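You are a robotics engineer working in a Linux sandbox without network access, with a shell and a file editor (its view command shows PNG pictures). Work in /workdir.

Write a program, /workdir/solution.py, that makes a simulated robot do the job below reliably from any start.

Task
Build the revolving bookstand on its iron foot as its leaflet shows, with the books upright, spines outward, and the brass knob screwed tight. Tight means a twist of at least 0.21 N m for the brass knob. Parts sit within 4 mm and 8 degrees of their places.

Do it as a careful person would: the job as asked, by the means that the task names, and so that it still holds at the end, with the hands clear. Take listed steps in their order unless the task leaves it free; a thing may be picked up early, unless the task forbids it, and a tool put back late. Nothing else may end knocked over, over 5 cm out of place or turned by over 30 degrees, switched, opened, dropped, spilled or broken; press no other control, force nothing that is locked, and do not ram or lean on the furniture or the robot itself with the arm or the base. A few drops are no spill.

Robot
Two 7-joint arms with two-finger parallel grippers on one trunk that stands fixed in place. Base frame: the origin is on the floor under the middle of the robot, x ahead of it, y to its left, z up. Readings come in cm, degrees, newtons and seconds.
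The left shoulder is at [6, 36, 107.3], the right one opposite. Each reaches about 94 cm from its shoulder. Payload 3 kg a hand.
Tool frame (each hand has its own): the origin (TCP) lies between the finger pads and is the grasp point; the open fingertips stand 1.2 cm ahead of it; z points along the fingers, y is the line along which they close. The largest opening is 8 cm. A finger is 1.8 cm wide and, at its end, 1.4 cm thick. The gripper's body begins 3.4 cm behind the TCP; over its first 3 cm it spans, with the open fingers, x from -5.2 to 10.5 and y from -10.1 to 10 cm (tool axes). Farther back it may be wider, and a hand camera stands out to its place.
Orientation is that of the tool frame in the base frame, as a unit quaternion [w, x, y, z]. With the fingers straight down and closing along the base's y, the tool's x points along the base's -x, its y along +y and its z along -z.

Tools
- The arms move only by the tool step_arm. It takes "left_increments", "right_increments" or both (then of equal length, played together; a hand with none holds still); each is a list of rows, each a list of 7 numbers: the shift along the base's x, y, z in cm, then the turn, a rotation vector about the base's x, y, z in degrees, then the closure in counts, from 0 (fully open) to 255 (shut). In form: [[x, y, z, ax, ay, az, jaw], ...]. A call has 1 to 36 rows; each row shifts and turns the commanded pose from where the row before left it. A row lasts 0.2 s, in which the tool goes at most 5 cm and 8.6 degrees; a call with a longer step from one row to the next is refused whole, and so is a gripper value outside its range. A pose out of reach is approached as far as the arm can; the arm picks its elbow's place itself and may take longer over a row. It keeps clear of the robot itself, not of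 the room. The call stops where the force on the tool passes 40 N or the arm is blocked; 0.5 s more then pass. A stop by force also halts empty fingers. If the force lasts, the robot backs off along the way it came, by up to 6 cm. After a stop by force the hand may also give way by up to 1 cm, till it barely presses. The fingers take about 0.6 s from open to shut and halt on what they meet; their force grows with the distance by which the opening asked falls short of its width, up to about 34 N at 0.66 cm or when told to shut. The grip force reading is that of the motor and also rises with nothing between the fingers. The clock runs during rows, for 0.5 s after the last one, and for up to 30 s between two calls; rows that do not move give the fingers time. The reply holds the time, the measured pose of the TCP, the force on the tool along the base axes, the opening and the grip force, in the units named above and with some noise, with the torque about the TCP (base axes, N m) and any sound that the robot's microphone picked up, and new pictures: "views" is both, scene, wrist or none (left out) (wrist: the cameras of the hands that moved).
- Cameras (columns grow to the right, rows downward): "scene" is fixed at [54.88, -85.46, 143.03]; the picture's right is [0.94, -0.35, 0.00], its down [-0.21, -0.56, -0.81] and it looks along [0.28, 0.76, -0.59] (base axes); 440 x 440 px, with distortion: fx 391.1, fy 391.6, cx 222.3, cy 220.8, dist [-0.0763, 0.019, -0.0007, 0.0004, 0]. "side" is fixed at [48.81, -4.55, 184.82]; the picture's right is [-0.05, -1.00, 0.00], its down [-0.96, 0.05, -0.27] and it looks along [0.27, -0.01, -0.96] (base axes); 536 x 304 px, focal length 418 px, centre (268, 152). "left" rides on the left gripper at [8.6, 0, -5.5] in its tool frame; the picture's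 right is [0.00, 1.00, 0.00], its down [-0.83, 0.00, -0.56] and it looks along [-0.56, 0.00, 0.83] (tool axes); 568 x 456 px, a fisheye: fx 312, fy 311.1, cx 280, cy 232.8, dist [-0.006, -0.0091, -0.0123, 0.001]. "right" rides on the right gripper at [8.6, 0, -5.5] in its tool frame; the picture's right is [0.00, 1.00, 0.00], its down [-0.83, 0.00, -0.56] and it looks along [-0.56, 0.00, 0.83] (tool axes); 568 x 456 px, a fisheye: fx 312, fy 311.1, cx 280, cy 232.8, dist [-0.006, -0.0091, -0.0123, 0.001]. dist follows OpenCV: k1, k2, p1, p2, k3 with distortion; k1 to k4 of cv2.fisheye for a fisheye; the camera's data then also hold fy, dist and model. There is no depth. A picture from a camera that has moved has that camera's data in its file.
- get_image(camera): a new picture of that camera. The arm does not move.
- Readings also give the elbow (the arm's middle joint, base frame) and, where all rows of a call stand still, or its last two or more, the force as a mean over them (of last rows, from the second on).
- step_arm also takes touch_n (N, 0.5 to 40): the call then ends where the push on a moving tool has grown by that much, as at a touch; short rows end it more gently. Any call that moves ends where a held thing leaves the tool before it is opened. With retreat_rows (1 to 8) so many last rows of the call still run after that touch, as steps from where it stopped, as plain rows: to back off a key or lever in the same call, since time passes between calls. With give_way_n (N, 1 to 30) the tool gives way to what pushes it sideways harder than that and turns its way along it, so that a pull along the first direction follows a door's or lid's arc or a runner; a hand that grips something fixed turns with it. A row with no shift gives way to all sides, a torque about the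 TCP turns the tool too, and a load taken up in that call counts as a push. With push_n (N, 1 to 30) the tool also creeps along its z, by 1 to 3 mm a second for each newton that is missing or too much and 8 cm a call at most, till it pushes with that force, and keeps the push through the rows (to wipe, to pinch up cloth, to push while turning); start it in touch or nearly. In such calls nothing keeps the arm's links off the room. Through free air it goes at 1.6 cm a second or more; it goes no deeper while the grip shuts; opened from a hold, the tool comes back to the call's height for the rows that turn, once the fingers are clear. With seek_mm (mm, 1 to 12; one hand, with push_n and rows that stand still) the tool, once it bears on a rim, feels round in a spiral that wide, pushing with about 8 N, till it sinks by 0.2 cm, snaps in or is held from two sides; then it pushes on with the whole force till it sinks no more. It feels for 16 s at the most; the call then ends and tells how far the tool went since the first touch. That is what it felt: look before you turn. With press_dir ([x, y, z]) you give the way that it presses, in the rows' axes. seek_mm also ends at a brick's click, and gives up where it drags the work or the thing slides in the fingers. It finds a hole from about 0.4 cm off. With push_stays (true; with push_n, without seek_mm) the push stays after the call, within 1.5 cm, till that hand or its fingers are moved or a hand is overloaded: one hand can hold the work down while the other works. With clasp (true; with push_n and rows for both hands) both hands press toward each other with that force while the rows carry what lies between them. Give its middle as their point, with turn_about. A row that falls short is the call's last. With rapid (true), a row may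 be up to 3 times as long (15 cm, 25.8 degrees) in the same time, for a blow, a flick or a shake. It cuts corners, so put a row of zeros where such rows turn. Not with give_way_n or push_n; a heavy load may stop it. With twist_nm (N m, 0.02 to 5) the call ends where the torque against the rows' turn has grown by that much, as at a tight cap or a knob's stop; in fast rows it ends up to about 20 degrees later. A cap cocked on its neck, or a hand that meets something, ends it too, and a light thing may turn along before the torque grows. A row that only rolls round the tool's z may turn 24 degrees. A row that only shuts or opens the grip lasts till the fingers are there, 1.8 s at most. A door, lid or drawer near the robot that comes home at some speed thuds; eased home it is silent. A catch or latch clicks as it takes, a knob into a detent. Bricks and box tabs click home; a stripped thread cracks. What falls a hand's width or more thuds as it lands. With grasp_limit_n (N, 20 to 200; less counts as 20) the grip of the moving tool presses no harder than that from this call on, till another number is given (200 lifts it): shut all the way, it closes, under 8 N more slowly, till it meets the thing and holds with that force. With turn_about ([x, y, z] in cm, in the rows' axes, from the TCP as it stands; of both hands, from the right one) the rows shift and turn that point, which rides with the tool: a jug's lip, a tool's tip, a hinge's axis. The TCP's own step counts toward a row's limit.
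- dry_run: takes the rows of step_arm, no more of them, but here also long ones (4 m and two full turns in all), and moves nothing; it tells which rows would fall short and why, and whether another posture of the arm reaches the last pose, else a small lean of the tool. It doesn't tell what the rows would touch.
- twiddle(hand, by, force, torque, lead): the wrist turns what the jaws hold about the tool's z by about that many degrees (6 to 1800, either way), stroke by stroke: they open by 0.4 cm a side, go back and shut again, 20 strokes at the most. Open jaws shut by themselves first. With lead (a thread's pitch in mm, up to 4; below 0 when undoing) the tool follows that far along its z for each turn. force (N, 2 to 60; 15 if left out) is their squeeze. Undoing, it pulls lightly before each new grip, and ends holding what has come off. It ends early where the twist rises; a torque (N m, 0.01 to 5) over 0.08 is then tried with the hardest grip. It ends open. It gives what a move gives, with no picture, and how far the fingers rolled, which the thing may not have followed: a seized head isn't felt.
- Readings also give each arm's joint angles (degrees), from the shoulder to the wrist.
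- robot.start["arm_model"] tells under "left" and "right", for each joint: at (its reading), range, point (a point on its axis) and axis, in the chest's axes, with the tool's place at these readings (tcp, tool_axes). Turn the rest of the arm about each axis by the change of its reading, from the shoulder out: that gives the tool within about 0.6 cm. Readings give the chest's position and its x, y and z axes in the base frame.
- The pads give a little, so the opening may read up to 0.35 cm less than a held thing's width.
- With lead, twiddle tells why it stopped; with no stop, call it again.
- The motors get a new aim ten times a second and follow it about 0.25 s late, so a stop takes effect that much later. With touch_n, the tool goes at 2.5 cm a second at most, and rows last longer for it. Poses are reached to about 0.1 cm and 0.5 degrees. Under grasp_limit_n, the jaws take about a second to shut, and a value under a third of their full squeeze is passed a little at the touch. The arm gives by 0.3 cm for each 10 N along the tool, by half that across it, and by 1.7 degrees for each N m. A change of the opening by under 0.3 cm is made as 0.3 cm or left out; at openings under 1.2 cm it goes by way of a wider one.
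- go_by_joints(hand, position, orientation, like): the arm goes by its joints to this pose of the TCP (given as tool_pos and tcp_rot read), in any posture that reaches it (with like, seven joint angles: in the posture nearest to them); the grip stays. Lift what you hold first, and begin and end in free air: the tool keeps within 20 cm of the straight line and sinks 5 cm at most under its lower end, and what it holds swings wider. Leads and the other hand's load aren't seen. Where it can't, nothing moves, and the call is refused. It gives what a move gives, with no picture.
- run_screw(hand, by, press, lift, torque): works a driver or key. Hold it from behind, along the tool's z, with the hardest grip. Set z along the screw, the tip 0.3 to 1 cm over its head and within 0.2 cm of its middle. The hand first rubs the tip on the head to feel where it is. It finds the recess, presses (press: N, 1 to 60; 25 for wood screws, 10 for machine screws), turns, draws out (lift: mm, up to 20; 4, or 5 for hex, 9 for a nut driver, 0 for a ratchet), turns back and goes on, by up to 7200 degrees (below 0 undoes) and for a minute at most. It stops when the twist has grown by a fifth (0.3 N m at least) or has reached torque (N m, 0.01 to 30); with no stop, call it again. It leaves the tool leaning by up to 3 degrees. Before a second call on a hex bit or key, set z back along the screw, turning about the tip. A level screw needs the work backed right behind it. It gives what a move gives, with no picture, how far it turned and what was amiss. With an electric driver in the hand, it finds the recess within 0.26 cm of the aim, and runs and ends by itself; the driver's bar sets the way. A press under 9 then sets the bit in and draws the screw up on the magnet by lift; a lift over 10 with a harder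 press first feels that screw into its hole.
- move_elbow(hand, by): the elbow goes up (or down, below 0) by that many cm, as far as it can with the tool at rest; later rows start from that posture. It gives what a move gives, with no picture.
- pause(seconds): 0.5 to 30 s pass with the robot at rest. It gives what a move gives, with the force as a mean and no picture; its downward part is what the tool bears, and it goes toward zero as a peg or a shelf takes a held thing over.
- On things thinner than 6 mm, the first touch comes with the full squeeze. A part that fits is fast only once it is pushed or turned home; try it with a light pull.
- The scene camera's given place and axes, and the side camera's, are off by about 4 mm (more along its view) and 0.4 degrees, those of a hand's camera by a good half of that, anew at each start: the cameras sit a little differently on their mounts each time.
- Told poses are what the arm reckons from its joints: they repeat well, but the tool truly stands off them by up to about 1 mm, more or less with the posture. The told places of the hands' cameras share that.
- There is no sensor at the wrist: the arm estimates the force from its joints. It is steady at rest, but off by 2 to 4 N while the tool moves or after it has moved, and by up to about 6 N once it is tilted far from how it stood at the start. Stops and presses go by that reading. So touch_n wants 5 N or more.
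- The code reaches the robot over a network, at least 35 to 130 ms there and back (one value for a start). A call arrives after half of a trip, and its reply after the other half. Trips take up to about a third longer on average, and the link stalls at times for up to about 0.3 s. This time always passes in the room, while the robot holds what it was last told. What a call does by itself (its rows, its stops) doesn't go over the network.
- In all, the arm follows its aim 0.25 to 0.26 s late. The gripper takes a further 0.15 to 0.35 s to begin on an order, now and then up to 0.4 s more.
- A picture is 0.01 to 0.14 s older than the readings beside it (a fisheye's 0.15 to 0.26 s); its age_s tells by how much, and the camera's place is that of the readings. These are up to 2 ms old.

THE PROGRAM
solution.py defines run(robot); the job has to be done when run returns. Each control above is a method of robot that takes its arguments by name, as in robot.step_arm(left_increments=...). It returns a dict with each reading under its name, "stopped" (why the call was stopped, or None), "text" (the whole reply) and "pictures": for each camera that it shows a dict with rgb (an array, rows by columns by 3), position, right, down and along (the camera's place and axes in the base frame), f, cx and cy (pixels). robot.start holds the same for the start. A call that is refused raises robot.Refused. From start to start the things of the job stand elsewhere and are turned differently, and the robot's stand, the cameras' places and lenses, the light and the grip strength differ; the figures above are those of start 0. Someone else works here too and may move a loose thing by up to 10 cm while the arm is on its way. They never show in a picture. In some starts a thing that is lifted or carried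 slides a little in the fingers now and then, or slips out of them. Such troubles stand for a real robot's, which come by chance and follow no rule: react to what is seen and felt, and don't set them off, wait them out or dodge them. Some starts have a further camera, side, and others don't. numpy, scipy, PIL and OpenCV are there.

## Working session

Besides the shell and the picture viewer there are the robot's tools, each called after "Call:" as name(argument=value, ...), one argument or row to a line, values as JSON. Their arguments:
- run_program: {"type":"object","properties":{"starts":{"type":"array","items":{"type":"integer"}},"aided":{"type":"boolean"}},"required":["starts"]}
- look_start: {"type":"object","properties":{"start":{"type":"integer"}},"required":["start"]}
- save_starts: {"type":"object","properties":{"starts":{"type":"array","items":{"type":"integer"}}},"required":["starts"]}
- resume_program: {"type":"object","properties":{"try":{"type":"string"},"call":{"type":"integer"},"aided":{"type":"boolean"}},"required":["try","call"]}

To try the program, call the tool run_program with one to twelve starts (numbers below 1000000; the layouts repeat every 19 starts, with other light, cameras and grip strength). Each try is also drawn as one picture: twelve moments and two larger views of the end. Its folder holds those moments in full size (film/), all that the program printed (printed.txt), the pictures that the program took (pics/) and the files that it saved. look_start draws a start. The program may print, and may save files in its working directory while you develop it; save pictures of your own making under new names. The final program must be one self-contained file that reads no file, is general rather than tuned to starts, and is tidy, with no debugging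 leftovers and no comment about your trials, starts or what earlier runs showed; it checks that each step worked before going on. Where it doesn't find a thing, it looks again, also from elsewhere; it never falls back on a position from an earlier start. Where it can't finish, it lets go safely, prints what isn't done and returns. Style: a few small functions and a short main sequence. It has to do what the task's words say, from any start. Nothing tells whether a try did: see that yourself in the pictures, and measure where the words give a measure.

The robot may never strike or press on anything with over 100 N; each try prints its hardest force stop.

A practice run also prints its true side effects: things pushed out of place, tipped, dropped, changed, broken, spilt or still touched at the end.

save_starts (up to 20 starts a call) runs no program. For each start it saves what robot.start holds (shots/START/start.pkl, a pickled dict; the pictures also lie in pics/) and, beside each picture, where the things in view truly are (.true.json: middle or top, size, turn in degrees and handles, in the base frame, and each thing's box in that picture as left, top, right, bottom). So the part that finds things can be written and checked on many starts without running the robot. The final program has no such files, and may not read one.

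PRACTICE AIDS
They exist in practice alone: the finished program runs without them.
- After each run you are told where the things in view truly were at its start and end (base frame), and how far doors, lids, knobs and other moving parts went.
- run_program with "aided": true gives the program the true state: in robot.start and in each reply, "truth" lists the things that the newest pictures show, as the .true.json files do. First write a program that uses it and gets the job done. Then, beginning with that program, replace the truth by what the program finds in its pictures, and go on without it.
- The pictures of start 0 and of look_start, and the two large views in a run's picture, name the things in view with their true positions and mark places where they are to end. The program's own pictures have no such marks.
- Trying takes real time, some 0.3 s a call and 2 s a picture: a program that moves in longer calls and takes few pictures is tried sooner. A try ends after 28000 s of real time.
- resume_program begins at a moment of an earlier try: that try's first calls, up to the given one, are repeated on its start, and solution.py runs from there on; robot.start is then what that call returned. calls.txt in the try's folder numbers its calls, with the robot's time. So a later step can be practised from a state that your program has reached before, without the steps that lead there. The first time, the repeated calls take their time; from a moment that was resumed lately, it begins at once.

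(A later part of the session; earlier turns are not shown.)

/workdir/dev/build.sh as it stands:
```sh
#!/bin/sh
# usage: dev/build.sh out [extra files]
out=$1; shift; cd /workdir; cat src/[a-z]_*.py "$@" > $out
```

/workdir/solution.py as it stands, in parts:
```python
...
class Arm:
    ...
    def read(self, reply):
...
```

```bash
cd /workdir && cat src/h_bench.py
```

```text
# ---------------------------------------------------------------- the leaflet

# A part's place on the shelf (the shelf's own: on the foot), where it comes in from, and how deep it sinks.
Place = collections.namedtuple("Place", "kind colour pose entry depth")
STEPS = [[Place("shelf", None, shift(z=2), (0, 0, 3.9), 3.1)],
         [Place("divider", None, bay @ shift(4.475, 1.095, 0.4), (1.2, 0, 1.8), 1.0) for bay in QUARTERS],
         [Place("post", None, bay @ shift(6.6, -6.6, 0.5), (0.9, -0.9, 1.7), 0.9) for bay in QUARTERS],
         *[[Place("book", colour, QUARTERS[COLOURS.index(colour)] @ shift(4.45, side, 1.4), (5, 0, 0.7), 0)]
           for colour in ("blue", "red", "green", "yellow") for side in (-1.03, -4.24)],
         [Place("top", None, shift(z=10), (0, 0, 4.2), 2.0)],
         [Place("knob", None, shift(z=12.17), (0, 0, 2.2), 1.25)]]
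PLACES = [place for step in STEPS for place in step]
BOOK_PLACES = [place for place in PLACES if place.kind == "book"]
STICKING_OUT = shift(x=2)

VIEWPOINTS = {"left": [(62, 24, 0), (67, 6, 0), (73, 8, -90), (77, -3, -180), (80, 20, -180), (71, 26, -100)],
              "right": [(64, -37, 0), (69, -19, 0), (75, -17, 90), (75, -15, 180), (82, -33, 180), (69, -39, 100)]}


# ---------------------------------------------------------------- the bench

class Bench:
    """What the robot knows of the parts, and how it learns more."""

    def __init__(self, robot):
        self.robot, self.arms = robot, [Arm(robot, side) for side in ("left", "right")]
        self.parts, self.ghosts, self.room, self.surveyed, self.tight = [], [], None, False, False
        self.setbacks, self.random = 0, np.random.default_rng(1)

    def all(self, *kinds):
        return [part for part in self.parts if part.kind in kinds]

    def one(self, kind):
        if not self.all(kind):
            raise Trouble(f"can't find the {kind}")
        return self.all(kind)[0]

    def luck(self, size):
        """Noise for the planner, so that it doesn't repeat what has just failed."""
        return self.random.uniform(0, np.clip(1.5 * (self.setbacks - 0.7), 0, 12), size)

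    # ------------------------------------------------------------ the stand

    def base(self, place):
        return self.one("foot" if place.kind == "shelf" else "shelf")

    def occupant(self, place):
        if not self.all("foot" if place.kind == "shelf" else "shelf"):
            return None
        pose, parts = self.base(place).pose @ place.pose, self.all(place.kind)
        if place.kind == "shelf":
            return next((part for part in parts if (np.abs(part.pose - pose)[:3, 3] < (2, 2, 0.5)).all()), None)
        if place.kind == "knob" and not self.tight:
            return None
        leeway = BOOK_LEEWAY if place.kind == "book" else (0.38, 7)
        return next((part for part in parts if part.colour == place.colour and part.is_at(pose, *leeway)), None)

    def in_bay(self, place):
        """The book that stands in this place, even if askew or only part way."""
        pose = self.one("shelf").pose @ place.pose
        return next((book for book in self.all("book") for out in np.arange(0, 3, 0.4)
                     if book.colour == place.colour and book.is_at(pose @ shift(out), 1, 22)), None)

    def placed(self):
        return [part for part in map(self.occupant, PLACES) if part]

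    def riders(self):
        """The parts that rest on the shelf, and the foot under it."""
        if not self.occupant(PLACES[0]):
            return []
        back = inverse(self.one("shelf").pose)
        stand = np.array([[(0, 0, 9), (8, 8, 7.5)], [(0, 0, 0.5), (2, 2, 1)]])
        held = [arm.load for arm in self.arms]
        return [part for part in self.parts if part.kind != "shelf" and part not in held
                and inside(carry_points(back, part.middle()[None]), stand)]

    @contextlib.contextmanager
    def moving_shelf(self):
        """What rests on the shelf goes along with what is done to its pose meanwhile."""
        shelf, riders = self.one("shelf"), self.riders()
        before = shelf.pose
        try:
            yield shelf
        finally:
            for part in riders:
                part.pose = shelf.pose @ inverse(before) @ part.pose

    def landmark(self):
        """What shows best of the stand."""
        return self.occupant(PLACES[-2]) or self.one("shelf")

    def follow_stand(self, views, guesses=()):
        """Fit the stand anew, also from these guesses of its landmark's pose, and tell how well the views
        bear it out. Where they show little of it, it is taken to be where it was."""
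        landmark = self.landmark()
        found, others = landmark.twin(), [part for part in self.parts if part is not landmark]
        fit([found], views, others)
        if found.seen < 25:
            return SURE
        if found.support < 0.55:
            guesses = [*guesses, *(shift(*0.25 * offset) @ landmark.pose for offset in SPIRAL[1:8])]
        refit(found, [found.pose, *guesses], views, others, bias=0.06)
        with self.moving_shelf() as shelf:
            shelf.pose = nudged(landmark.pose, step_between(landmark.pose, found.pose) * (1, 1, 0, 0, 0, 1)) @ inverse(landmark.pose) @ shelf.pose
        return found.support

    def find_stand(self, views):
        """Tells whether the stand is to be seen, however it has been turned or moved."""
        landmark = self.landmark()
        turned = landmark.pose @ turn(z=-45) @ spins(3, 90)
        if self.follow_stand(views, turned[::2]) < SURE:
            centred = shift(*-turned[0, :2, 3]) @ turned
            self.follow_stand(views, Sweep(views, []).proposals([Part(landmark.kind, np.eye(4))], centred, 6))
        return self.follow_stand(views) > LIKELY

    def name_bays(self):
        """Of the shelf's four like poses, take the one that has the most books in their bays, or the easiest."""
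        shelf = self.one("shelf")
        poses = shelf.pose @ QUARTERS
        worth = -0.1 * detours(self, poses)
        for index, shelf.pose in enumerate(poses):
            worth[index] += sum(bool(self.in_bay(place)) for place in BOOK_PLACES)
        shelf.pose = poses[worth.argmax()]

    # ------------------------------------------------------------ moving about

    def relief(self, without=(), margin=0.25, reserved=()):
        return Relief([part for part in [*self.parts, *reserved] if part not in without], margin)

    def park(self, arm):
        home = hand_pose(48, 48 * arm.sign, 105)
        if length(arm.aim[:3, 3] - home[:3, 3]) > 2:
            arm.go(*plan_route(arm, home, self.relief(margin=1)))
        if arm.wound_up:
            arm.unwind()

    def travel(self, arm, end, alone=True):
        """Bring the hand to end, gently where it comes down among the parts."""
        for other in self.arms:
            if (arm.wound_up and not arm.load) if other is arm else alone:
                self.park(other)
        rise, across = plan_route(arm, end, self.relief([arm.load], 0.75))
        near = shift(z=min(across[-1, 2, 3] - end[2, 3], 3)) @ end
        arm.go(rise, across, near, stride=2.6 if arm.load else 3.8)
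        if near[2, 3] > end[2, 3] + 0.05:
            arm.go(end, touch_n=10)

    # ------------------------------------------------------------ looking

    def tour(self, scatter):
        """Pictures of the whole bench, from viewpoints that are scattered by so much."""
        views = []
        for arm in self.arms:
            self.park(arm)
        for arm in self.arms:
            arm.jaw = 0
            for viewpoint in VIEWPOINTS[arm.side]:
                x, y, yaw = viewpoint + scatter * self.random.uniform((-6, -7, -20), (1, 7, 20))
                pose = hand_pose(x, y, 100, yaw, -15)
                if arm.reaches(pose):
                    arm.go(pose)
                    views.append(arm.view())
            self.park(arm)
        return views

    def close_ups(self, part):
        """Pictures of a part from several sides, by the arm that is best placed for them."""
        hands = np.array([hand_pose(*part.middle() + 9 * UP, yaw, lean) for lean in (0, 20) for yaw in range(-180, 180, 30)])
        hands[:, 2, 3] += 1.5 + lifts(hands, 8, self.relief(margin=1.5))
        arm = max(self.arms, key=lambda arm: arm.reaches(hands, 2).sum() + arm.sign * hands[0, 1, 3] / 100)
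        within = arm.reaches(hands, 2)
        within[12:] &= within[:12].sum() < 3
        hands, views = sorted(hands[within], key=lambda hand: arm.coordinates(hand)[5]), []
        for hand in hands[::len(hands) // 3 or 1]:
            self.travel(arm, hand)
            views.append(arm.view())
        return views

    def survey(self):
        """Look over the bench till all the parts are found, and closely at those that are in doubt."""
        views, examined = self.tour(0), []
        for rounds_left in range(4, -1, -1):
            complete, placed = self.recognise(views), self.placed()
            doubtful = [part for part in self.parts if part.kind not in FIXTURES and part not in placed
                        and (part.support < (LIKELY if part.kind == "post" else SURE) or tilt_of(part.pose) > 6 or part in self.riders() and part.kind != "foot")
                        and all(length(part.middle() - spot) > 3 for spot in examined)][:2]
            if not rounds_left or len(views) > 36 or (complete and not doubtful):
                break
            examined += [part.middle() for part in doubtful]
            views += [view for part in doubtful for view in self.close_ups(part)] or self.tour(1)
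        if not self.room and len(self.parts) == sum(COUNTS.values()):
            self.room = Sweep(views, self.parts)
            for view in views:
                view.explain(self.parts, 7)
        self.surveyed = True
        for arm in self.arms:
            arm.heard = False

    def recognise(self, views):
        for view in views:
            view.explain([])
        if not self.all("shelf"):
            self.parts += [part for part in calibrate(views) if not any(map(part.overlaps, self.parts))]
        search = Search(views, self.ghosts, self.room)
        if self.occupant(PLACES[0]) and self.find_stand(views):
            hidden_by_top = bool(self.occupant(PLACES[-2]))
            search.found = [self.one("foot")] + [part for part in self.placed() if part.kind != "knob" and (
                hidden_by_top or part.kind == "shelf" or still_seated(part, views, self.parts))]
        search.consider([part for part in self.parts if part not in search.found], self.parts, LIKELY)
        self.parts = search.found
        for kind in filter(search.missing, ("divider rack", "post rack")):
            search.seek_rack(kind)
        search.seek(standing, ("shelf", "top", "foot", "mat", "table"), LIKELY)
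        for parts, least in zip(self.expected(), (LIKELY, SURE)):
            parts = [part for part in parts if search.missing(part.kind) and not any(map(part.overlaps, self.parts))]
            search.consider(parts, self.parts, least)
        for stances in (standing, lying, leaning):
            search.seek(stances, COUNTS)
        search.make_do()
        for book in self.all("book"):
            read_book(book, views, self.parts)
        if self.all("book") and self.all("shelf"):
            name_colours(self.all("book"))
            self.name_bays()
        return not any(map(search.missing, COUNTS))

    def expected(self):
        """Parts as they would stand in the racks, and as they would stand on the stand."""
        racked = [part for rack in self.all("divider rack", "post rack") for part in rack_parts(rack)]
        places = PLACES if self.all("foot") and self.all("shelf") else []
        return racked, [Part(place.kind, self.base(place).pose @ place.pose @ shift(z=lift))
                        for place in places for lift in sorted({0, place.depth})]

    def check(self, arm, part, place):
        """Look whether a part that was just put in its place sits there."""
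        view, part.pose = arm.view(), self.base(place).pose @ place.pose
        self.follow_stand([view])
        if not still_seated(part, [view], self.parts):
            raise Trouble(f"the {part} doesn't seem to sit in its place")

    def confirm(self, arm, part):
        """Look at a part from where the hand is, and correct its pose."""
        view = arm.view()
        if part in self.riders():
            self.follow_stand([view])
        before = part.pose
        with self.moving_shelf() if part.kind == "shelf" else contextlib.nullcontext():
            refit(part, [shift(*0.17 * offset) @ before for offset in SPIRAL], [view], self.parts)
        if part.support < POSSIBLE and part.seen > 6:
            self.ghosts.append(Part(part.kind, before))
            raise Trouble(f"the {part} isn't where it was expected")
        return view
```

```bash
cd /workdir && cat src/g_plan.py
```

```text
# ---------------------------------------------------------------- planning

# A way to hold a part: the point between the pads, whether they close along its x rather than its y, its
# width there, the hand's leans relative to it, what speaks against it, and whether it serves to put the part
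# in its place. The fingers may also come down at a slant to the part, which swings about the pivot as they shut.
Hold = collections.namedtuple("Hold", "point crosswise width leans cost final slants pivot", defaults=(False, (0,), 0))
SLIGHT, ANY = range(-30, 31, 15), range(-180, 180, 15)
HOLDS = {
    "foot": [Hold((0, 0, 3.7), False, 1.2, SLIGHT, 0, True)],
    "shelf": [Hold((0, 0, 11.55), False, 1.76, SLIGHT, 0, True), Hold((0, 0, 8.5), False, 3, ANY, 3)],
    "top": [Hold((0, 0, 2.4), False, 4, SLIGHT, 0, True)],
    "knob": [Hold((0, 0, 1.35), False, 3, [0], 0, True), Hold((0, 0, 1.1), False, 3, ANY, 1)],
    "divider": [Hold((0, 0, 9.4), False, 0.8, SLIGHT, 0, True, (0, -6.5, 6.5))]
    + [Hold((x, 0, z), not x, 0.8 if x else 5.6, ANY, 1) for x in (0, 2.2) for z in (4.75, 8.6)],
    "post": [Hold((0, 0, 9), False, 1.2, ANY, 0, True)]
    + [Hold((0, 0, z), False, 1.2, ANY, (12 - z) / 4, z > 7, (0, -22, 22, -45, 45), z) for z in (7.8, 6.4, 4.8, 2)],
    "book": [Hold((2.45, 0, 7), False, 3, [0], 0, True), Hold((0, 0, 6.4), False, 3, SLIGHT, 0.5)]
    + [Hold((x, 0, z), not x, 3 if x else 5.5, ANY, 1) for x in (-1.7, 0, 1.7) for z in (1.1, 3.8, 6.5)],
}
GAP, TIPS, LIFT, BACKED = 1.3, 0.6, 2.1, shift(z=-3.5)
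Grasps = collections.namedtuple("Grasps", "poses widths approaches spreads costs final")
Goal = collections.namedtuple("Goal", "poses entry relief costs place barred", defaults=(0, None, ()))
Plan = collections.namedtuple("Plan", "cost part arm grasp width approach spread pose goal")
Drag = collections.namedtuple("Drag", "part arm touch poses")


@functools.cache
def hand_cloud(opening):
    boxes = hand_boxes(opening)
    return np.float32(np.vstack([box_points(*box, spacing) for box, spacing in zip(boxes, [0.9, 1, 0.9, 2, 2] + [0.6] * 6)]))


@functools.cache
def grasps_of(kind):
    """The hand's poses in the part's frame."""
    shape, found = SHAPES[kind], []
    for hold in HOLDS[kind]:
        for yaw, lean, slant in itertools.product((0, 180)[:1 + (kind == "book" or hold.point[0] > 0)], hold.leans, hold.slants):
            grasp = hand_pose(*hold.point, yaw + 90 * hold.crosswise, lean)
            approach = shift(z=hold.pivot) @ turn(x=slant) @ shift(z=-hold.pivot) @ grasp
            spread = round(hold.width + 2 * abs(approach[1, 3]) + abs(slant) / 14, 1)
            if not inside(carry_points(inverse(grasp), shape.sparse), hand_boxes(hold.width + GAP)[:5], 0.3).any():
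                found.append((grasp, hold.width, approach, spread, hold.cost + spread - hold.width, hold.final))
    return Grasps(*map(np.array, zip(*found)))


@functools.lru_cache(100)
def heights_of(shape, pose):
    """The height of the bench with this one shape on it."""
    points = carry_points(np.reshape(pose, (4, 4)), shape.cloud)
    heights = np.float32(np.where(GRID[..., 0] > TABLE_BACK, BASKET, TABLE))
    np.maximum.at(heights, cells_of(points), np.float32(points[:, 2]))
    return heights


def disc(radius):
    return cv2.getStructuringElement(cv2.MORPH_ELLIPSE, (2 * round(radius / CELL) + 1,) * 2)


class Relief:
    """The height of the bench and of all that is on it, widened by a margin."""

    def __init__(self, parts, margin):
        heights = np.max([heights_of(part.shape, tuple(part.pose.flat)) for part in [*parts, Part("table", np.eye(4))]], 0)
        self.widened = functools.cache(lambda extra: cv2.dilate(heights, disc(margin + extra)))
        self.heights = self.widened(0)

    def clearance(self, poses, cloud, extra=0):
        gaps, heights = [np.zeros(0)], self.widened(extra)
        for first in range(0, len(poses), 100):
            points = carry_points(np.float32(poses[first:first + 100]), cloud)
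            gaps.append((points[..., 2] - heights[cells_of(points)]).min(1))
        return np.concatenate(gaps)

    def under_wrist(self, arm, hands):
        points = arm.wrist_points(hands)
        return (points[..., 2] - self.widened(3.5)[cells_of(points)]).min(-1)


def lifts(hands, width, relief):
    """How far the hands, open round a part of that width, have to be raised to clear the relief."""
    return np.maximum(0.13 - relief.clearance(hands, hand_cloud(width + GAP)), 0)


def rate(arms, goal, grasps, wanted):
    """For each arm, pose of the goal and wanted grasp, how awkward that is (inf: impossible)."""
    hands = goal.poses[:, None] @ grasps.poses
    lean, skew = 180 - tilt_of(hands), np.abs(hands[..., 2, 1])
    costs = grasps.costs + lean / 15 + 8 * skew
    fine = (lean < 62) & (skew < np.where(np.isclose(grasps.approaches[:, 2, 1], 0), 0.55, 0.15)) & wanted
    if goal.place:
        fine &= grasps.final
    if goal.entry[:2].any():
        outward = unit(hands[..., :2, 0]) @ unit(goal.entry[:2])
        fine, costs = fine & (outward > 0.3), costs + 3 * (1 - outward)
    reached = np.array([fine & (arm not in goal.barred) for arm in arms])
    for arm, these in zip(arms, reached):
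        for before, after in ((np.eye(4), np.eye(4)), (np.eye(4), BACKED), (shift(*goal.entry), np.eye(4))):
            these[these] = arm.reaches(before @ hands[these] @ after)
        these[these] = goal.relief.under_wrist(arm, hands[these]) > 0
    for width in set(grasps.widths):
        these = reached.any(0) & (grasps.widths == width)
        lift = lifts(hands[these], width, goal.relief)
        reserve = 0.05 if goal.place else np.abs(hands[these][:, 2, :3]) @ (0.9, 0, 1.22) - 0.2
        costs[these] += np.where(lift <= reserve, 1.5 * lift, np.inf)
        these &= np.isfinite(costs)
        costs[these] += 3 * (goal.relief.clearance(hands[these], hand_cloud(width + GAP)[::4], 1) < -3)
        if goal.entry[:2].any():
            costs[these] += np.where(goal.relief.clearance(shift(*goal.entry) @ hands[these], hand_cloud(width)) > 0.5, 0, np.inf)
    costs = np.where(reached, costs, np.inf)
    for arm, its_costs, these in zip(arms, costs, np.isfinite(costs)):
        its_costs[these] += arm.strain(hands[these])
    return costs


def options(arms, kind, goal, grasps, wanted=True):
    """Rates the goal's poses and those that make no difference. Returns the best costs and which of the latter they are for."""
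    poses = goal.poses[:, None] @ symmetries(kind)
    costs = rate(arms, goal._replace(poses=poses.reshape(-1, 4, 4)), grasps, wanted).reshape(len(arms), *poses.shape[:2], len(grasps.poses))
    return costs.min(2) + np.reshape(goal.costs, (-1, 1)), costs.argmin(2)


def ways_to_take(arms, kind, poses, relief, wanted=True):
    grasps = grasps_of(kind)
    return options(arms, kind, Goal(poses, UP, relief), grasps._replace(poses=grasps.approaches, widths=grasps.spreads), wanted)


def plan_move(arms, part, relief, goals, stations, luck):
    """The first hop of the cheapest way to bring the part to one of the goals, if need be by
    putting it down at stations and taking it anew. luck varies the choice."""
    grasps = grasps_of(part.kind)
    taking, first_variants = ways_to_take(arms, part.kind, part.pose[None], relief)
    wanted = np.isfinite(taking).any((0, 1))
    targets = [(goal, pose) for goal in goals + stations for pose in goal.poses]
    count = sum(len(goal.poses) for goal in goals)
    if not wanted.any() or not count:
        return None
    wanted |= bool(stations) & (grasps.spreads == grasps.widths)
    leaving, variants = map(np.hstack, zip(*(options(arms, part.kind, goal, grasps, wanted) for goal in goals + stations)))
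    costs = leaving.copy()
    costs[:, count:] = np.inf
    for _ in range(3):
        onward = (leaving[:, count:] + costs.min(1, keepdims=True)).min((0, 2), keepdims=True)
        costs[:, count:] = leaving[:, count:] + onward + 10
    costs += taking + luck(taking.shape) + luck((len(targets), 1))
    if not np.isfinite(costs).any():
        return None
    arm, target, grasp = np.unravel_index(costs.argmin(), costs.shape)
    (goal, pose), turns = targets[target], symmetries(part.kind)
    part.pose = part.pose @ turns[first_variants[arm, 0, grasp]]
    return Plan(costs.min(), part, arms[arm], *(column[grasp] for column in grasps[:4]), pose @ turns[variants[arm, target, grasp]], goal)


def touches(part, relief):
    """Poses of the shut hand with its tips on top of the part and all else clear; the most central and upright first."""
    own, middle = Relief([part], CELL), part.middle()
    spots = carry_points(part.pose, np.maximum(np.abs(part.shape.inner) - (0.8, 0.8, 0), 0) * np.sign(part.shape.inner))[:, :2]
    spots = spots[np.unique(np.round((spots - middle[:2]) / 1.3), axis=0, return_index=True)[1]]
    hands = np.array([hand_pose(0, 0, 0, yaw, lean) for yaw in range(0, 360, 15) for lean in (0, -10, 10, -20, 20, -30, 30, -45, 45)])
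    hands[:, :3, 3] = -1.22 * hands[:, :3, 2] + 0.9 * np.sign(hands[:, 2:3, 0].round(2)) * hands[:, :3, 0]
    hands = np.vstack([shift(*spot, own.heights[cells_of(spot)]) @ hands for spot in spots])
    hands = hands[relief.clearance(hands, hand_cloud(TIPS)) > 0.3]
    hands = hands[own.clearance(hands, hand_cloud(TIPS)) > -0.25]
    return hands[np.argsort(length(hands[:, :2, 3] - middle[:2]) - tilt_of(hands) / 20)]


def ways_out(arms, part, relief, floor, luck):
    """Paths that take the part, clear of the floor's relief, to where it is easier to take; the best first."""
    ways = [sign * unit(part.pose[:2, 2]) for sign in (1, -1)] if part.kind == "post" else ROUND[::2]
    moves = [(way * span, yaw) for way in ways for span in (3, 6, 9, 13) for yaw in ((0, -45, 45) if part.shape.period else (0,))]
    centred, shares = shift(*-part.middle()) @ part.pose, np.linspace(0, 1, 11)
    paths = np.array([[shift(*part.middle()) @ shift(*share * move) @ turn(z=share ** 2 * yaw) @ centred for share in shares] for move, yaw in moves])
    gaps = floor.clearance(paths.reshape(-1, 4, 4), part.shape.sparse).reshape(len(paths), -1)
    ends = np.r_[part.pose[None], paths[:, -1]]
    middles = (ends @ shift(z=part.shape.height / 2))[:, :3, 3]
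    free = np.r_[True, (gaps[:, 1:].min(1) > min(gaps[0, 0], 0) - 0.1) & (gaps[:, 4:].min(1) > -0.2) & (middles[1:, 0] > min(61, middles[0, 0]))]
    room = CELL * ndimage.distance_transform_edt(relief.heights < MAT + 4)[cells_of(middles)]
    worth = np.where(free, 0.2 * np.minimum(room, 11) - 0.3 * np.maximum(middles[:, 0] - 78, 0) - 0.06 * length(middles - middles[0]), -np.inf)
    costs = ways_to_take(arms, part.kind, ends[free], relief)[0]
    worth[free] += np.log1p(200 * np.exp(-costs / 2).sum((0, 2))) * (relief.clearance(ends[free], part.shape.sparse) > -0.2)
    worth = worth[1:] - worth[0] + 0.2 * luck(len(paths))
    return paths[np.argsort(-worth)[:np.sum(worth > 0.2)]]


def plan_drag(arms, part, relief, paths, luck):
    """A way to slide the part along one of the paths, under the fingertips."""
    hands = touches(part, relief)
    for path in paths:
        for arm in sorted(arms, key=lambda arm: -arm.sign * part.middle()[1]):
            fine = inverse(part.pose) @ hands
            for pose in path[::-1]:
                fine = fine[arm.reaches(pose @ fine) & (relief.under_wrist(arm, pose @ fine) > 0)]
                fine = fine[relief.clearance(pose @ fine, hand_cloud(TIPS)) > 0.3]
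            if len(fine):
                return Drag(part, arm, fine[min(int(luck(1)[0]), len(fine) - 1)], inverse(part.pose) @ path)
    return None


def heights_over(arm, poses, cloud, relief):
    """A path's heights: one hump that clears the relief, with ramps to either side."""
    gaps = np.minimum(relief.clearance(poses, cloud), relief.under_wrist(arm, poses))
    needs = ndimage.maximum_filter1d(poses[:, 2, 3] - gaps + LIFT, 5, mode="nearest")
    needs[[0, -1]] = np.maximum(needs, poses[:, 2, 3])[[0, -1]]
    hump = np.minimum(np.maximum.accumulate(needs), np.maximum.accumulate(needs[::-1])[::-1])
    return (hump - 2 * np.abs(np.subtract(*np.indices((len(hump),) * 2)))).max(1)


def risk_of(middles):
    """How bad it would be if a load fell anywhere along this path: the worse the higher it is, and the nearer the table's edge."""
    x, _, z = middles.T
    return np.sum((z - z.min() + 3) * (0.04 + 0.4 * np.exp((55 - x) / 3.5))) + 0.2 * z.max()


def plan_route(arm, end, relief):
    """Poses that take the hand and its load from above where they are to above end."""
    start, cloud = arm.aim, hand_cloud(round(arm.opening, 1))
    straight = arm.between(start, end, 1)
    middle, routes = straight[(len(straight) - 1) // 2], []
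    vias = [hand_pose(*middle[:3, 3], yaw_of(middle @ FINGERS_DOWN) + more) for more in (0, -30, 30)]
    if arm.load:
        cloud = np.float32(np.r_[cloud, carry_points(arm.hold, arm.load.shape.sparse)])
        vias += [shift(*(start - end)[:2, 3] * share + (x, y)) @ middle
                 for share in (-0.3, 0, 0.3) for x in range(-12, 13, 4) for y in (-8, 0, 8)]
    for path in [[start, end]] + [[start, via, end] for via in vias]:
        poses = arm.drawn_in(np.vstack([start[None]] + [arm.between(one, other, 1.2) for one, other in zip(path, path[1:])]))
        heights = heights_over(arm, poses, cloud, relief)
        poses[:, 2, 3] = heights if arm.load else np.maximum(heights, poses[:, 2, 3])
        cost = 0.1 * len(poses) + 0.5 * len(path) + 10 * np.sqrt(np.sum(~arm.reaches(poses, -0.5)))
        if arm.load:
            cost += risk_of((poses @ inverse(arm.pose) @ shift(*arm.load.middle()))[:, :3, 3])
        routes.append((cost, poses))
    poses = arm.drawn_in(min(routes, key=lambda route: route[0])[1])
    return poses[0], np.r_[poses[2:-1:2 if arm.load else 3], poses[-1:]]
```

```bash
cd /workdir && cat src/f_find.py; cat dev/log.py dev/t5.py dev/st.py dev/fin.py; cat dev/lc.sh
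```

```text
# ---------------------------------------------------------------- finding the parts

COUNTS = {"shelf": 1, "top": 1, "foot": 1, "mat": 1, "table": 1, "divider rack": 1, "post rack": 1,
          "book": 8, "divider": 4, "post": 4, "knob": 1}
FIXTURES = ("table", "mat", "divider rack", "post rack")
SIDES = {"book": [turn(x=90), turn(y=90)], "divider": [turn(x=90), turn(y=90)], "post": [turn(x=90)],
         "knob": [turn(x=17), turn(x=28), turn(x=90), turn(x=103)], "shelf": [turn(x=115)], "top": [turn(x=180)]}
SURE, LIKELY, POSSIBLE = 0.48, 0.36, 0.28
BOOK_LEEWAY = (0.3, 6)
ASKEW = np.array([shift(out, side) @ turn(z=yaw) for out in (0, 0.4, 0.8) for side, yaw in ((0, 0), (-0.4, 0), (0, -8), (-0.3, 8), (-0.7, 16))])


def headings(shape, side):
    """The side turned every way about the vertical that looks different."""
    period = shape.period if abs(side[2, 2]) > 0.999 or shape.period == 180 else 360
    return spins(min(30 / shape.radius, 20), period or 1) @ side


def standing(kind):
    """Poses of a part that stands on the bench."""
    shape = SHAPES[kind]
    if kind in ("table", "mat"):
        return [shift(z=TABLE) @ turn(z=yaw) for yaw in np.arange(-5, 5, 0.7)]
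    return [shift(z=floor) @ way for way in headings(shape, np.eye(4)) for floor in (MAT, TABLE)[:1 + (kind == "knob")]]


def lying(kind):
    """Poses of a part that lies flat, on the bench or on another part."""
    shape = SHAPES[kind]
    return [shape.resting(way, MAT + height) for side in [np.eye(4), *SIDES.get(kind, [])]
            for way in headings(shape, side) for height in (-0.85, 0, 1, 3.4, 7.6, 12.8)]


def leaning(kind):
    """Poses of a part at any slant, more closely spaced where it has an edge on the ground."""
    shape = SHAPES[kind]
    coarse, steepest = min(55 / shape.radius, 20), (45 if kind in ("shelf", "top", "foot") else 91) + 30 * (not shape.period)
    ways = [spins(step) @ turn(x=tilt) @ roll for step, rolls in ((coarse, 15), (coarse / 2, 90))
            for tilt in np.arange(step, steepest, step) for roll in spins(rolls, shape.period or 1)]
    return [pose for way in ways for floor in (MAT, MAT + 3.4) for pose in way @ inverse(way[0]) @ shape.resting(way[0], floor)]


def still_seated(part, views, scene):
    """A part that was put in its place is taken to be there, unless the views clearly deny it: then it gets the pose that they show."""
    seated, loose, others = part.twin(), part.twin(), [other for other in scene if other is not part]
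    fit([seated], views, others, LEANING)
    if part.kind == "book":
        refit(loose, part.pose @ ASKEW, views, others)
    else:
        refit(loose, [part.pose, part.pose @ shift(z=0.9)], views, others, LOOSE)
    part.support, leeway = max(seated.support, loose.support), BOOK_LEEWAY if part.kind == "book" else (0.6, 7)
    if loose.support > seated.support + (0.2 if part.kind == "post" else 0.11) and not loose.is_at(part.pose, *leeway):
        part.pose = loose.pose
        return False
    return part.support > POSSIBLE


class Search:
    """Makes out the parts in a set of views. Ghosts are finds that have proved wrong. The room is a
    sweep of earlier views, with all parts accounted for."""

    def __init__(self, views, ghosts=(), room=None, flat=False):
        self.views, self.ghosts, self.room, self.flat = views, ghosts, room, flat
        self.found, self.candidates, self.relief = [], [], None

    def missing(self, kind):
        return COUNTS[kind] - sum(part.kind == kind for part in self.found)

    def settle(self, part, scene):
        """Fit a part as resting where it is put, unless it clearly tilts or lies at another height."""
        others = [other for other in scene if other is not part]
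        fit([part], self.views, others)
        if not self.flat and part.kind not in FIXTURES and part.support > 0.12:
            loose = part.twin()
            fit([loose], self.views, others, LOOSE)
            if loose.support > part.support + 0.04:
                part.pose, part.support = loose.pose, loose.support
        part.support -= self.doubt(part, part not in scene)

    def doubt(self, part, new):
        """What speaks against a find: it has proved wrong, floats in the air, or is part of the room."""
        doubt = 0.12 * sum(ghost.kind == part.kind and part.is_at(ghost.pose, 1, 15) for ghost in self.ghosts)
        if self.room and new and part.support > 0.2:
            twin = part.twin()
            fit([twin], self.room.views, (), SEATED, reaches=(2, 2))
            gap, (x, _, z) = self.relief.clearance(part.pose[None], part.shape.sparse)[0], part.cloud().T
            doubt += max(twin.support - 0.15, 0) + 0.3 * (gap > 0.6 or z.min() < TABLE - 0.5 or x.max() > TABLE_BACK + 1)
        return doubt

    def refine(self, part):
        """Fit a part anew from poses that are swung about either of its ends; a post also end for end."""
        height = part.shape.height
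        guesses = [part.pose @ end @ turn(*10 * way) @ inverse(end) for end in (shift(), shift(z=height)) for way in ROUND[::4]]
        if part.kind == "post":
            guesses += [part.pose @ shift(z=height + along) @ turn(x=180) for along in (0, 0.45, 0.9)]
            guesses += [part.pose @ shift(z=along) for along in (-0.9, -0.45, 0.45)]
        for view in self.views:
            view.explain([other for other in self.found if other is not part])
        refit(part, [part.pose, *guesses], self.views, self.found, LOOSE, bias=0)
        return part

    def consider(self, candidates, scene, least):
        """Take the best candidates, as far as they are wanted and have room."""
        self.relief = Relief(self.found, 0.5)
        for part in candidates:
            self.settle(part, scene)
        self.candidates = sorted(self.candidates + candidates, key=lambda part: -part.support)
        for part in self.candidates:
            if part.support > least and self.missing(part.kind) and not any(map(part.overlaps, self.found)):
                self.found.append(part)

    def seek(self, stances, kinds, least=SURE):
        sweep, known = None, None
        for kind in filter(self.missing, kinds):
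            if known != len(self.found):
                sweep, known = Sweep(self.views, self.found, self.room), len(self.found)
            poses = sweep.proposals([Part(kind, np.eye(4))], stances(kind), 2 * self.missing(kind) + 12)
            self.consider([Part(kind, pose) for pose in poses], self.found, least)

    def make_do(self):
        """Improve the best of the weaker finds and take them, and make sure of those that tilt."""
        for kind in filter(self.missing, SIDES):
            weak = [part for part in self.candidates if part.kind == kind and not any(map(part.overlaps, self.found))]
            self.consider([self.refine(Part(kind, part.pose)) for part in weak[:self.missing(kind) + 2]], self.found, SURE)
        self.consider([], [], POSSIBLE)
        for part in self.found:
            if tilt_of(part.pose) > 6:
                self.refine(part)

    def seek_rack(self, kind):
        """Find a rack together with the parts in it."""
        rack = Part(kind, np.eye(4))
        for rack.pose in Sweep(self.views, self.found).proposals([rack, *rack_parts(rack)], standing(kind), 1):
            group = [rack, *rack_parts(rack)]
            self.consider(group, self.found + group, POSSIBLE)


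def rack_parts(rack):
    """The parts as they would stand in a full rack."""
    kind, lift = ("divider", 0.2) if rack.kind == "divider rack" else ("post", 0.5)
    return [Part(kind, rack.pose @ shift(x, 0, lift) @ turn(z=90)) for x in RACK]


def calibrate(views):
    """Fit the cameras' mounts on the large parts that stand on the mat, and return those."""
    search = Search(views, flat=True)
    for kinds in (("shelf", "top", "foot"), ("book",)):
        search.seek(standing, kinds, POSSIBLE)
        for view in views:
            view.explain([])
        for _ in range(2):
            fit(search.found, views, reaches=(6, 5, 4, 3, 2, 2), calibrate=True)
    return search.found


# ======== DEV LOGGING ========
import pickle as _pk, traceback as _tb, time as _time, sys as _sys
np.set_printoptions(precision=2, suppress=True, linewidth=200)
_L = open("log.txt", "w"); _S = {"t": 0, "call": 0, "pic": 0, "depth": 0, "bench": None, "snaps": [], "truth": []}
def _log(*a):
    _L.write("%4.0f c%d %s%s\n" % (_S["t"], _S["call"], " " * _S["depth"], " ".join(map(str, a)))); _L.flush()
def _pp(p):
    return "[%.2f %.2f %.2f y%.1f t%.1f]" % (*p[:3, 3], yaw_of(p) if p[2, 2] > -.5 else yaw_of(p @ FINGERS_DOWN), min(tilt_of(p), 180 - tilt_of(p)))
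def _snap(tag, view=None):
    b = _S["bench"]
    _S["snaps"].append(dict(tag=tag, call=_S["call"], pic=_S["pic"], t=_S["t"], parts=[(q.kind, q.pose, q.colour, q.support, q.misfits.copy()) for q in b.parts], truth=_S["truth"],
        arms={a.side: dict(mount=a.mount, pose=a.pose, opening=a.opening, hold=a.hold, load=b.parts.index(a.load) if a.load in b.parts else None) for a in b.arms}))
class _Robot:
    def __init__(s, r):
        s.r, s.Refused, s.start = r, r.Refused, dict(r.start)
        if "_ARM_MODEL" in globals(): s.start.setdefault("arm_model", _ARM_MODEL)
    def __getattr__(s, name):
        def call(**k):
            rep = getattr(s.r, name)(**k); _S["call"] += 1
            if _S["call"] > globals().get("_MAX_CALLS", 1500): raise _Stop()
            _S["t"] = rep.get("time", _S["t"]) or _S["t"]
            if rep.get("truth"):
                _S["truth"] = rep["truth"]; _S.setdefault("truths", []).append((_S["call"], rep["truth"]))
            if name == "get_image":
                _S["pic"] += 1; _S.setdefault("pics", []).append(dict(call=_S["call"], side=k["camera"], hand={a.side: (a.pose, a.opening) for a in _S["bench"].arms}[k["camera"]]))
            elif name == "step_arm":
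                side = "left" if "left_increments" in k else "right"
                heard = [l for l in rep["text"].split("\n") if "heard" in l]
                heard += [l[l.index("row"):] for l in rep["text"].split("\n") if "out of reach" in l]
                J = rep[side + "_joint angles"]; _S.setdefault("joints", []).append((_S["call"], side, J, rep[side + "_tool_pos"]))
                if rep["stopped"] or heard or _S.get("verbose"): _log("  *", side[0], len(k[side + "_increments"]), (rep["stopped"] or "").split("; the commanded")[0].replace("the force on the tool changed by as much as was asked","TOUCH").replace("stopped in ",""), *heard, rep[side + "_tool_pos"], "F", rep[side + "_ft_force"], "o", rep[side + "_opening"])
            else:
                _log("  *", name, k, rep["stopped"], [l for l in rep["text"].split("\n") if "heard" in l or "roll" in l])
            return rep
        return call
def _wrap(owner, name, before=None, after=None):
    f = getattr(owner, name) if owner else globals()[name]
    def g(*a, **k):
        if before: _log(name, before(*a, **k))
        _S["depth"] += 1
        try: r = f(*a, **k)
        except Trouble as e:
            if before and not getattr(e, "logged", 0): e.logged = 1; _log("!!", name, e)
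            raise
        finally: _S["depth"] -= 1
        if after: _log(" ->", name, after(r, *a, **k)); _snap(name)
        return r
    setattr(owner, name, g) if owner else globals().__setitem__(name, g)
def _truth(q, back=0):
    T = _S["truth"] + [x for c, t in _S.get("truths", []) if back and c > _S["call"] - back for x in t]
    c = [x for x in T if q.kind in x["name"]]
    if not c: return ""
    x = min(c, key=lambda x: length(q.middle() - x["centre"])); d = q.middle() - x["centre"]
    return "T%s" % d if length(d) < 3 else ""
def _desc(q, back=0): return "%s %s s%.2f/%.0f %s" % (q, _pp(q.pose), q.support, q.seen, _truth(q, back))
def _hold(arm):
    if not arm.load: return ""
    return "dhold %s" % np.round(np.r_[(arm.hold - _S["hold0"])[:3, 3], step_between(_S["hold0"], arm.hold)[3:]], 2)
def _rel(bench, arm, base):
    places = [p for p in PLACES if p.kind == arm.load.kind]
    r = min((inverse(base.pose @ p.pose) @ arm.load.pose for p in places), key=lambda r: length(r[:2, 3]))
    return "rel %s" % _pp(r)
def _pick_after(r, bench, plan):
    _S["hold0"] = plan.arm.hold
    return "%s o%.2f %s" % (r, plan.arm.opening, _pp(plan.arm.pose))
_wrap(None, "follow", lambda b, p: "%s %s %s cost %.1f %s -> %s" % (p.arm.side, p.part, "PLACE" if p.goal.place else "ASIDE", p.cost, _pp(p.part.pose), _pp(p.pose)))
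_wrap(None, "drag", lambda b, p: "DRAG %s %s %s -> %s touch %s" % (p.arm.side, p.part, _pp(p.part.pose), _pp(p.part.pose @ p.poses[-1]), _pp(p.part.pose @ p.touch)))
_wrap(None, "pick", lambda b, p: "w%.1f s%.1f g%s" % (p.width, p.spread, p.grasp[:3, 3]), _pick_after)
_wrap(None, "look_at_load", None, lambda r, b, a: "s%.2f/%.0f %s" % (a.load.support, a.load.seen, _hold(a)))
_wrap(None, "sight", None, lambda r, b, a, base: "%s | %s" % (_desc(base), _rel(b, a, base)))
_wrap(None, "steer", None, lambda r, a, pose: "err %s" % step_between(a.load.pose, pose))
if "height_over" in globals(): _wrap(None, "height_over", None, lambda r, b, a, base, seat: "%.2f" % r[0])
for _n in ("insert", "slide_in", "push_home", "turn_stand", "screw_on", "set_down", "let_go", "steady_stand"):
    if _n in globals(): _wrap(None, _n, lambda *a, **k: "")
_wrap(Bench, "follow_shelf", None, lambda r, b, *a: _desc(b.one("shelf"))) if globals().get("_FS") else 0
_wrap(Bench, "check", None, lambda r, b, a, q, p: _desc(q))
_wrap(Bench, "confirm", None, lambda r, b, a, q, *p: _desc(q))
_wrap(Bench, "recognise", lambda b, v: "%d views" % len(v), lambda r, b, v: "%s placed %d; weak/tilted: %s" % (r, len(b.placed()), "; ".join(_desc(q, 26) for q in b.parts if q.support < SURE - .05 or 2 < tilt_of(q.pose) < 178)))
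class _Stop(Exception): pass
_let_go = let_go
def let_go(bench, *a):
    _log("TROUBLE", _sys.exc_info()[1])
    _S["troubles"] = _S.get("troubles", 0) + 1
    if _S["troubles"] > globals().get("_MAX_TROUBLES", 0): raise _Stop()
    return _let_go(bench, *a)
_init = Bench.__init__
def _binit(self, robot): _init(self, robot); _S["bench"] = self
Bench.__init__ = _binit
_run = run
def run(robot):
    t0 = _time.process_time()
    try: (globals().get("dev_run") or _run)(_Robot(robot))
    except _Stop: _log("STOPPED at trouble")
    except BaseException: _log(_tb.format_exc()); raise
    finally:
        _log("END cpu %.0f pics %d" % (_time.process_time() - t0, _S["pic"]))
        if _S["bench"]: _snap("end")
        _pk.dump(dict(snaps=_S["snaps"], pics=_S.get("pics"), truths=_S.get("truths"), joints=_S.get("joints")), open("state.pkl", "wb"))
_MAX_TROUBLES = 8
"""attempt heights per part: st.py RUN"""
import sys,glob,re
for d in sorted(glob.glob(f'/workdir/runs/{sys.argv[1]}*')):
    out=[]
    for l in open(d+'/log.txt'):
        m=re.search(r'follow (\w)\w+ (?:(\w)\w+ )?(\w+) (PLACE|ASIDE)',l)
        if m: out.append(' '+m[1].upper()+(m[2].upper() if m[2] else m[3][:2])+('~' if m[4]=='ASIDE' else ''))
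        m=re.search(r'height_over ([-.\d]+)',l)
        if m and float(m[1])>.29: out.append('(%.1f)'%float(m[1]))
        if 'TOUCH' in l and out and re.match(r' [LR][RGBY]',[o for o in out if o[0]==' '][-1]): out.append('!')
        if 'DRAG' in l: out.append(' DRAG')
        if 'TROUBLE' in l: out.append('<%s %s>'%(l.split()[1],l.split('TROUBLE')[1].strip()[:46]))
        if 'heard' in l: out.append('<%s %s>'%(l.split()[1],l.split('heard:')[1].split('[')[0].strip()))
        m=re.search(r'recognise (\d+) views',l)
        if m: out.append(' v'+m[1])
        if 'END' in l or 'Error' in l: out.append(' '+l.strip())
    print(d.split('/')[-1][4:],''.join(out)[:1400])
"""fin.py RUN...: true final errors of placed parts (aided runs)"""
import pickle,glob,sys,numpy as np
def rot(a): a=np.radians(a); return np.array([[np.cos(a),-np.sin(a)],[np.sin(a),np.cos(a)]])
def errs(T):
    g=lambda k:[x for x in T if k in x['name']]
    sh=g('shelf')
    if not sh or len(g('post'))<2: return None
    c=np.array(sh[0]['centre'][:2]); P=np.array([x['centre'][:2] for x in g('post')])
    if len(P)==4: c=(c+P.sum(0))/5
    y=sh[0]['yaw']; y+=np.mean([(np.degrees(np.arctan2(*(p-c)[::-1]))-y)%90-45 for p in P])
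    out=[]
    for x in g('book'):
        k=round((x['yaw']-90-y)/90); a=y+90*k; u,w=rot(-a)@(np.array(x['centre'][:2])-c)
        out.append((x['name'][0],u-4.45,w+(1.08 if w>-2.6 else 4.2),x['yaw']-90-a,w<-2.6))
    return out
if __name__=='__main__':
  for r in sys.argv[1:]:
    for d in sorted(glob.glob(f'/workdir/keep/{r}_*')):
        try: S=pickle.load(open(d+'/state.pkl','rb'))
        except Exception: continue
        Ts=[T for c,T in (S['truths'] or [])[-30:] if any('shelf' in x['name'] for x in T)]
        if not Ts: continue
        e=errs(max(Ts,key=len))
        if e and max(abs(x[1]) for x in e)<2: print(d[-12:],' '.join('%s%s%+.2f%+.2f%+.0f'%(x[0],'io'[int(x[4])],*x[1:4]) for x in sorted(e,key=lambda x:(x[0],x[4]))),'max %.2f'%max(np.hypot(x[1],x[2]) for x in e))
#!/bin/sh
# lc.sh rundir-prefix from to [width] [exclude]
awk -v a=$2 -v b=$3 '{c=substr($2,2)+0} c>=a&&c<=b' $(ls -d /workdir/runs/$1* | head -1)/log.txt | grep -v "steer\|${5:-steer}" | sed 's/  */ /g; s/([a-z]* hand)://; s/^ *[0-9]* //' | cut -c1-${4:-180} | head -${N:-45}
```

```bash
sleep 500; cat /tmp/kl.out; pgrep -f kin.py
```

```text
38 cpu 45 carried 269 site [68.5 -0. ] 51 Rb~ Rfoo~ Lshe Rb~ Rb~(15) DD Rp Rp Rp(15) Rp Lb~ Lb Rb Lb Lb Rb Rb Rb~ Rb Rb Rtop(15) Rkno
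39 cpu 62 carried 291 site [69. -2.] 57 Rb~ Rb~ Rkno~(15) Rfoo~(15) Lshe(15) Rb~ Rb~(15) DD Rp Rp Rp(15) Rp Lb~ Lb Lb Lb Lb Rb Rb Rb Rb~ Rb Rtop Rkno
40 cpu 49 carried 270 site [68. -4.] 146 Rb~ Lb~ Rfoo~ Lshe(15) Rb~(15) Rb~(15) DD Rp Rp Rp Rp(15) Rb Rb Lb Lb Lb Lb Rb Rb~(30) Rb Rtop Rkno
41 cpu 46 carried 267 site [69. -2.] 147 Rb~ Rb~ Rfoo~(15) Lshe Rb~ Rb~(15) DD Rp Rp Rp(15) Rp Rb Rb Lb Lb Lb Lb Rb Rb Rtop(15) Rkno
42 cpu 53 carried 282 site [68.5 -3. ] 152 Rb~ Lb~ Rb~ Rfoo~ Lshe(15) Rb~(15) Rb~(15) DD Rp Rp Rp(15) Rp Rb Rb Lb Lb Lb Lb~ Lb Rb Rb Rtop Rkno
43 cpu 56 carried 269 site [69. -2.] 147 Rb~ Rb~ Lb~ Rfoo~(15) Lshe Rb~(15) Lb~(15) DD Rp Rp Rp(15) Rp Rb Rb Lb Lb Lb Lb Rb Rb Rtop Rkno
44 cpu 46 carried 287 site [69. -2.] -33 Rb~ Rfoo~ Lshe Lb~ Rb~(30) Rb~(30) Lb~(15) DD Rp Rp Rp(15) Rp Lb Lb Rb Rb~ Rb Rb Rb~(15) Rb Lb Lb Rtop Rkno
45 cpu 48 carried 275 site [68. -4.] -114 Rb~ Rb~ Rfoo~(30) Lshe(15) Rb~ Rb~(15) DD Rp Rp Rp(15) Rp Rb Rb~ Rb Rb Rb Lb Lb Lb Lb Rtop Rkno
46 cpu 49 carried 286 site [69. -2.] 57 Rb~ Rfoo~(15) Lshe Lb~ Rb~ Rb~(30) DD Rp Rp Rp(15) Rp Lb Lb Lb Lb Rb Rb~ Rb Rb Rb Rtop(15) Rkno~(15) Rkno
47 cpu 52 carried 283 site [68.5  2. ] -132 Lb~ Rfoo~ Rb~ Lshe Lb~ Rb~ Lb~(30) DD Rp Rp Rp(15) Rp Rb Rb Rb Rb Lb~ Lb Lb Lb Lb Rtop(15) Rkno
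48 cpu 67 carried 309 site [68.5 -3. ] 56 Lb~ Rb~ Lkno~(15) Rfoo~(30) Lshe Lb~ Rb~ Rb~(15) DD Rp Rp Rp(15) Rp Lb Lb~ Lb Lb Lb Rb Rb Rb Rb Rtop Lkno
49 cpu 62 carried 281 site [68.5 -3. ] 57 Rb~ Rb~ Lkno~ Rfoo~(30) Lshe Lb~ Lb~(30) DD Rp Rp Rp(15) Rp Lb Lb Lb Lb Rb Rb Rb Rb~ Rb Rtop(15) Lkno
50 cpu 69 carried 297 site [69. -2.] -121 Lb~ Rb~ Rfoo~(30) Lshe Lkno~(15) Rb~ Lb~ Lb~(15) DD Rp Rp Rp(15) Rp Rb Rb Rb Rb Lb Lb Lb Lb Rtop(15) Lkno
51 cpu 49 carried 283 site [69. -2.] 57 Rb~ Rb~ Rfoo~(15) Lshe Lb~ Lb~ Rb~(15) DD Rp Rp Rp(15) Rp Lb Lb Lb Lb Rb Rb Rb Rb Rtop Rkno
52 cpu 48 carried 274 site [69. -2.] 57 Rb~ Rb~(60) Rfoo~ Lshe Lb~ Lb~(30) DD Rp Rp Rp(15) Rp Lb Lb Lb Lb Rb Rb Rb Rb Rtop(15) Rkno
53 cpu 61 carried 280 site [68.5 -3. ] 56 Rb~ Lb~ Rb~(30) Rb~ Rfoo~ Lshe Rb~ Rb~(15) DD Rp Rp Rp(15) Rp Lb Lb Lb Lb Rb Rb Rb Rb Rtop(15) Lkno
54 cpu 53 carried 303 site [69. -2.] 57 Rfoo~(30) Lshe Rb~(15) Rb~ DD Rp Rp Rp(15) Rp Lb Lb~ Lb Lb Lb~ Lb Rb Lb~ Rb Lb~ Rb Rb~ Rb Rtop(15) Rkno
55 cpu 51 carried 283 site [68.5  3. ] 46 Lb~ Rb~ Rfoo~ Lshe Rb~(30) Rb~(30) DD Rp Rp Rp(15) Rp Lb Lb~ Lb Lb~ Lb Lb Rb Rb Lb~(30) Rb Rb Rtop(15) Rkno
56 cpu 43 carried 269 site [69. -2.] 57 Rb~ Rfoo~ Lshe Lb~ Lb~ Rb~(15) DD Rp Rp Rp(15) Rp Rb Lb Lb Lb Rb Rb Rb Rb Rtop Rkno
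```

```bash
cd /workdir && printf '_MAX_TROUBLES = 14\n_MAX_CALLS = 2000\n' > dev/t5.py && sh dev/build.sh solution.py dev/log.py dev/t5.py && cp -r src /tmp/src_65 && python3 -c "import ast;ast.parse(open('solution.py').read())"
```

```text
(no output)
```

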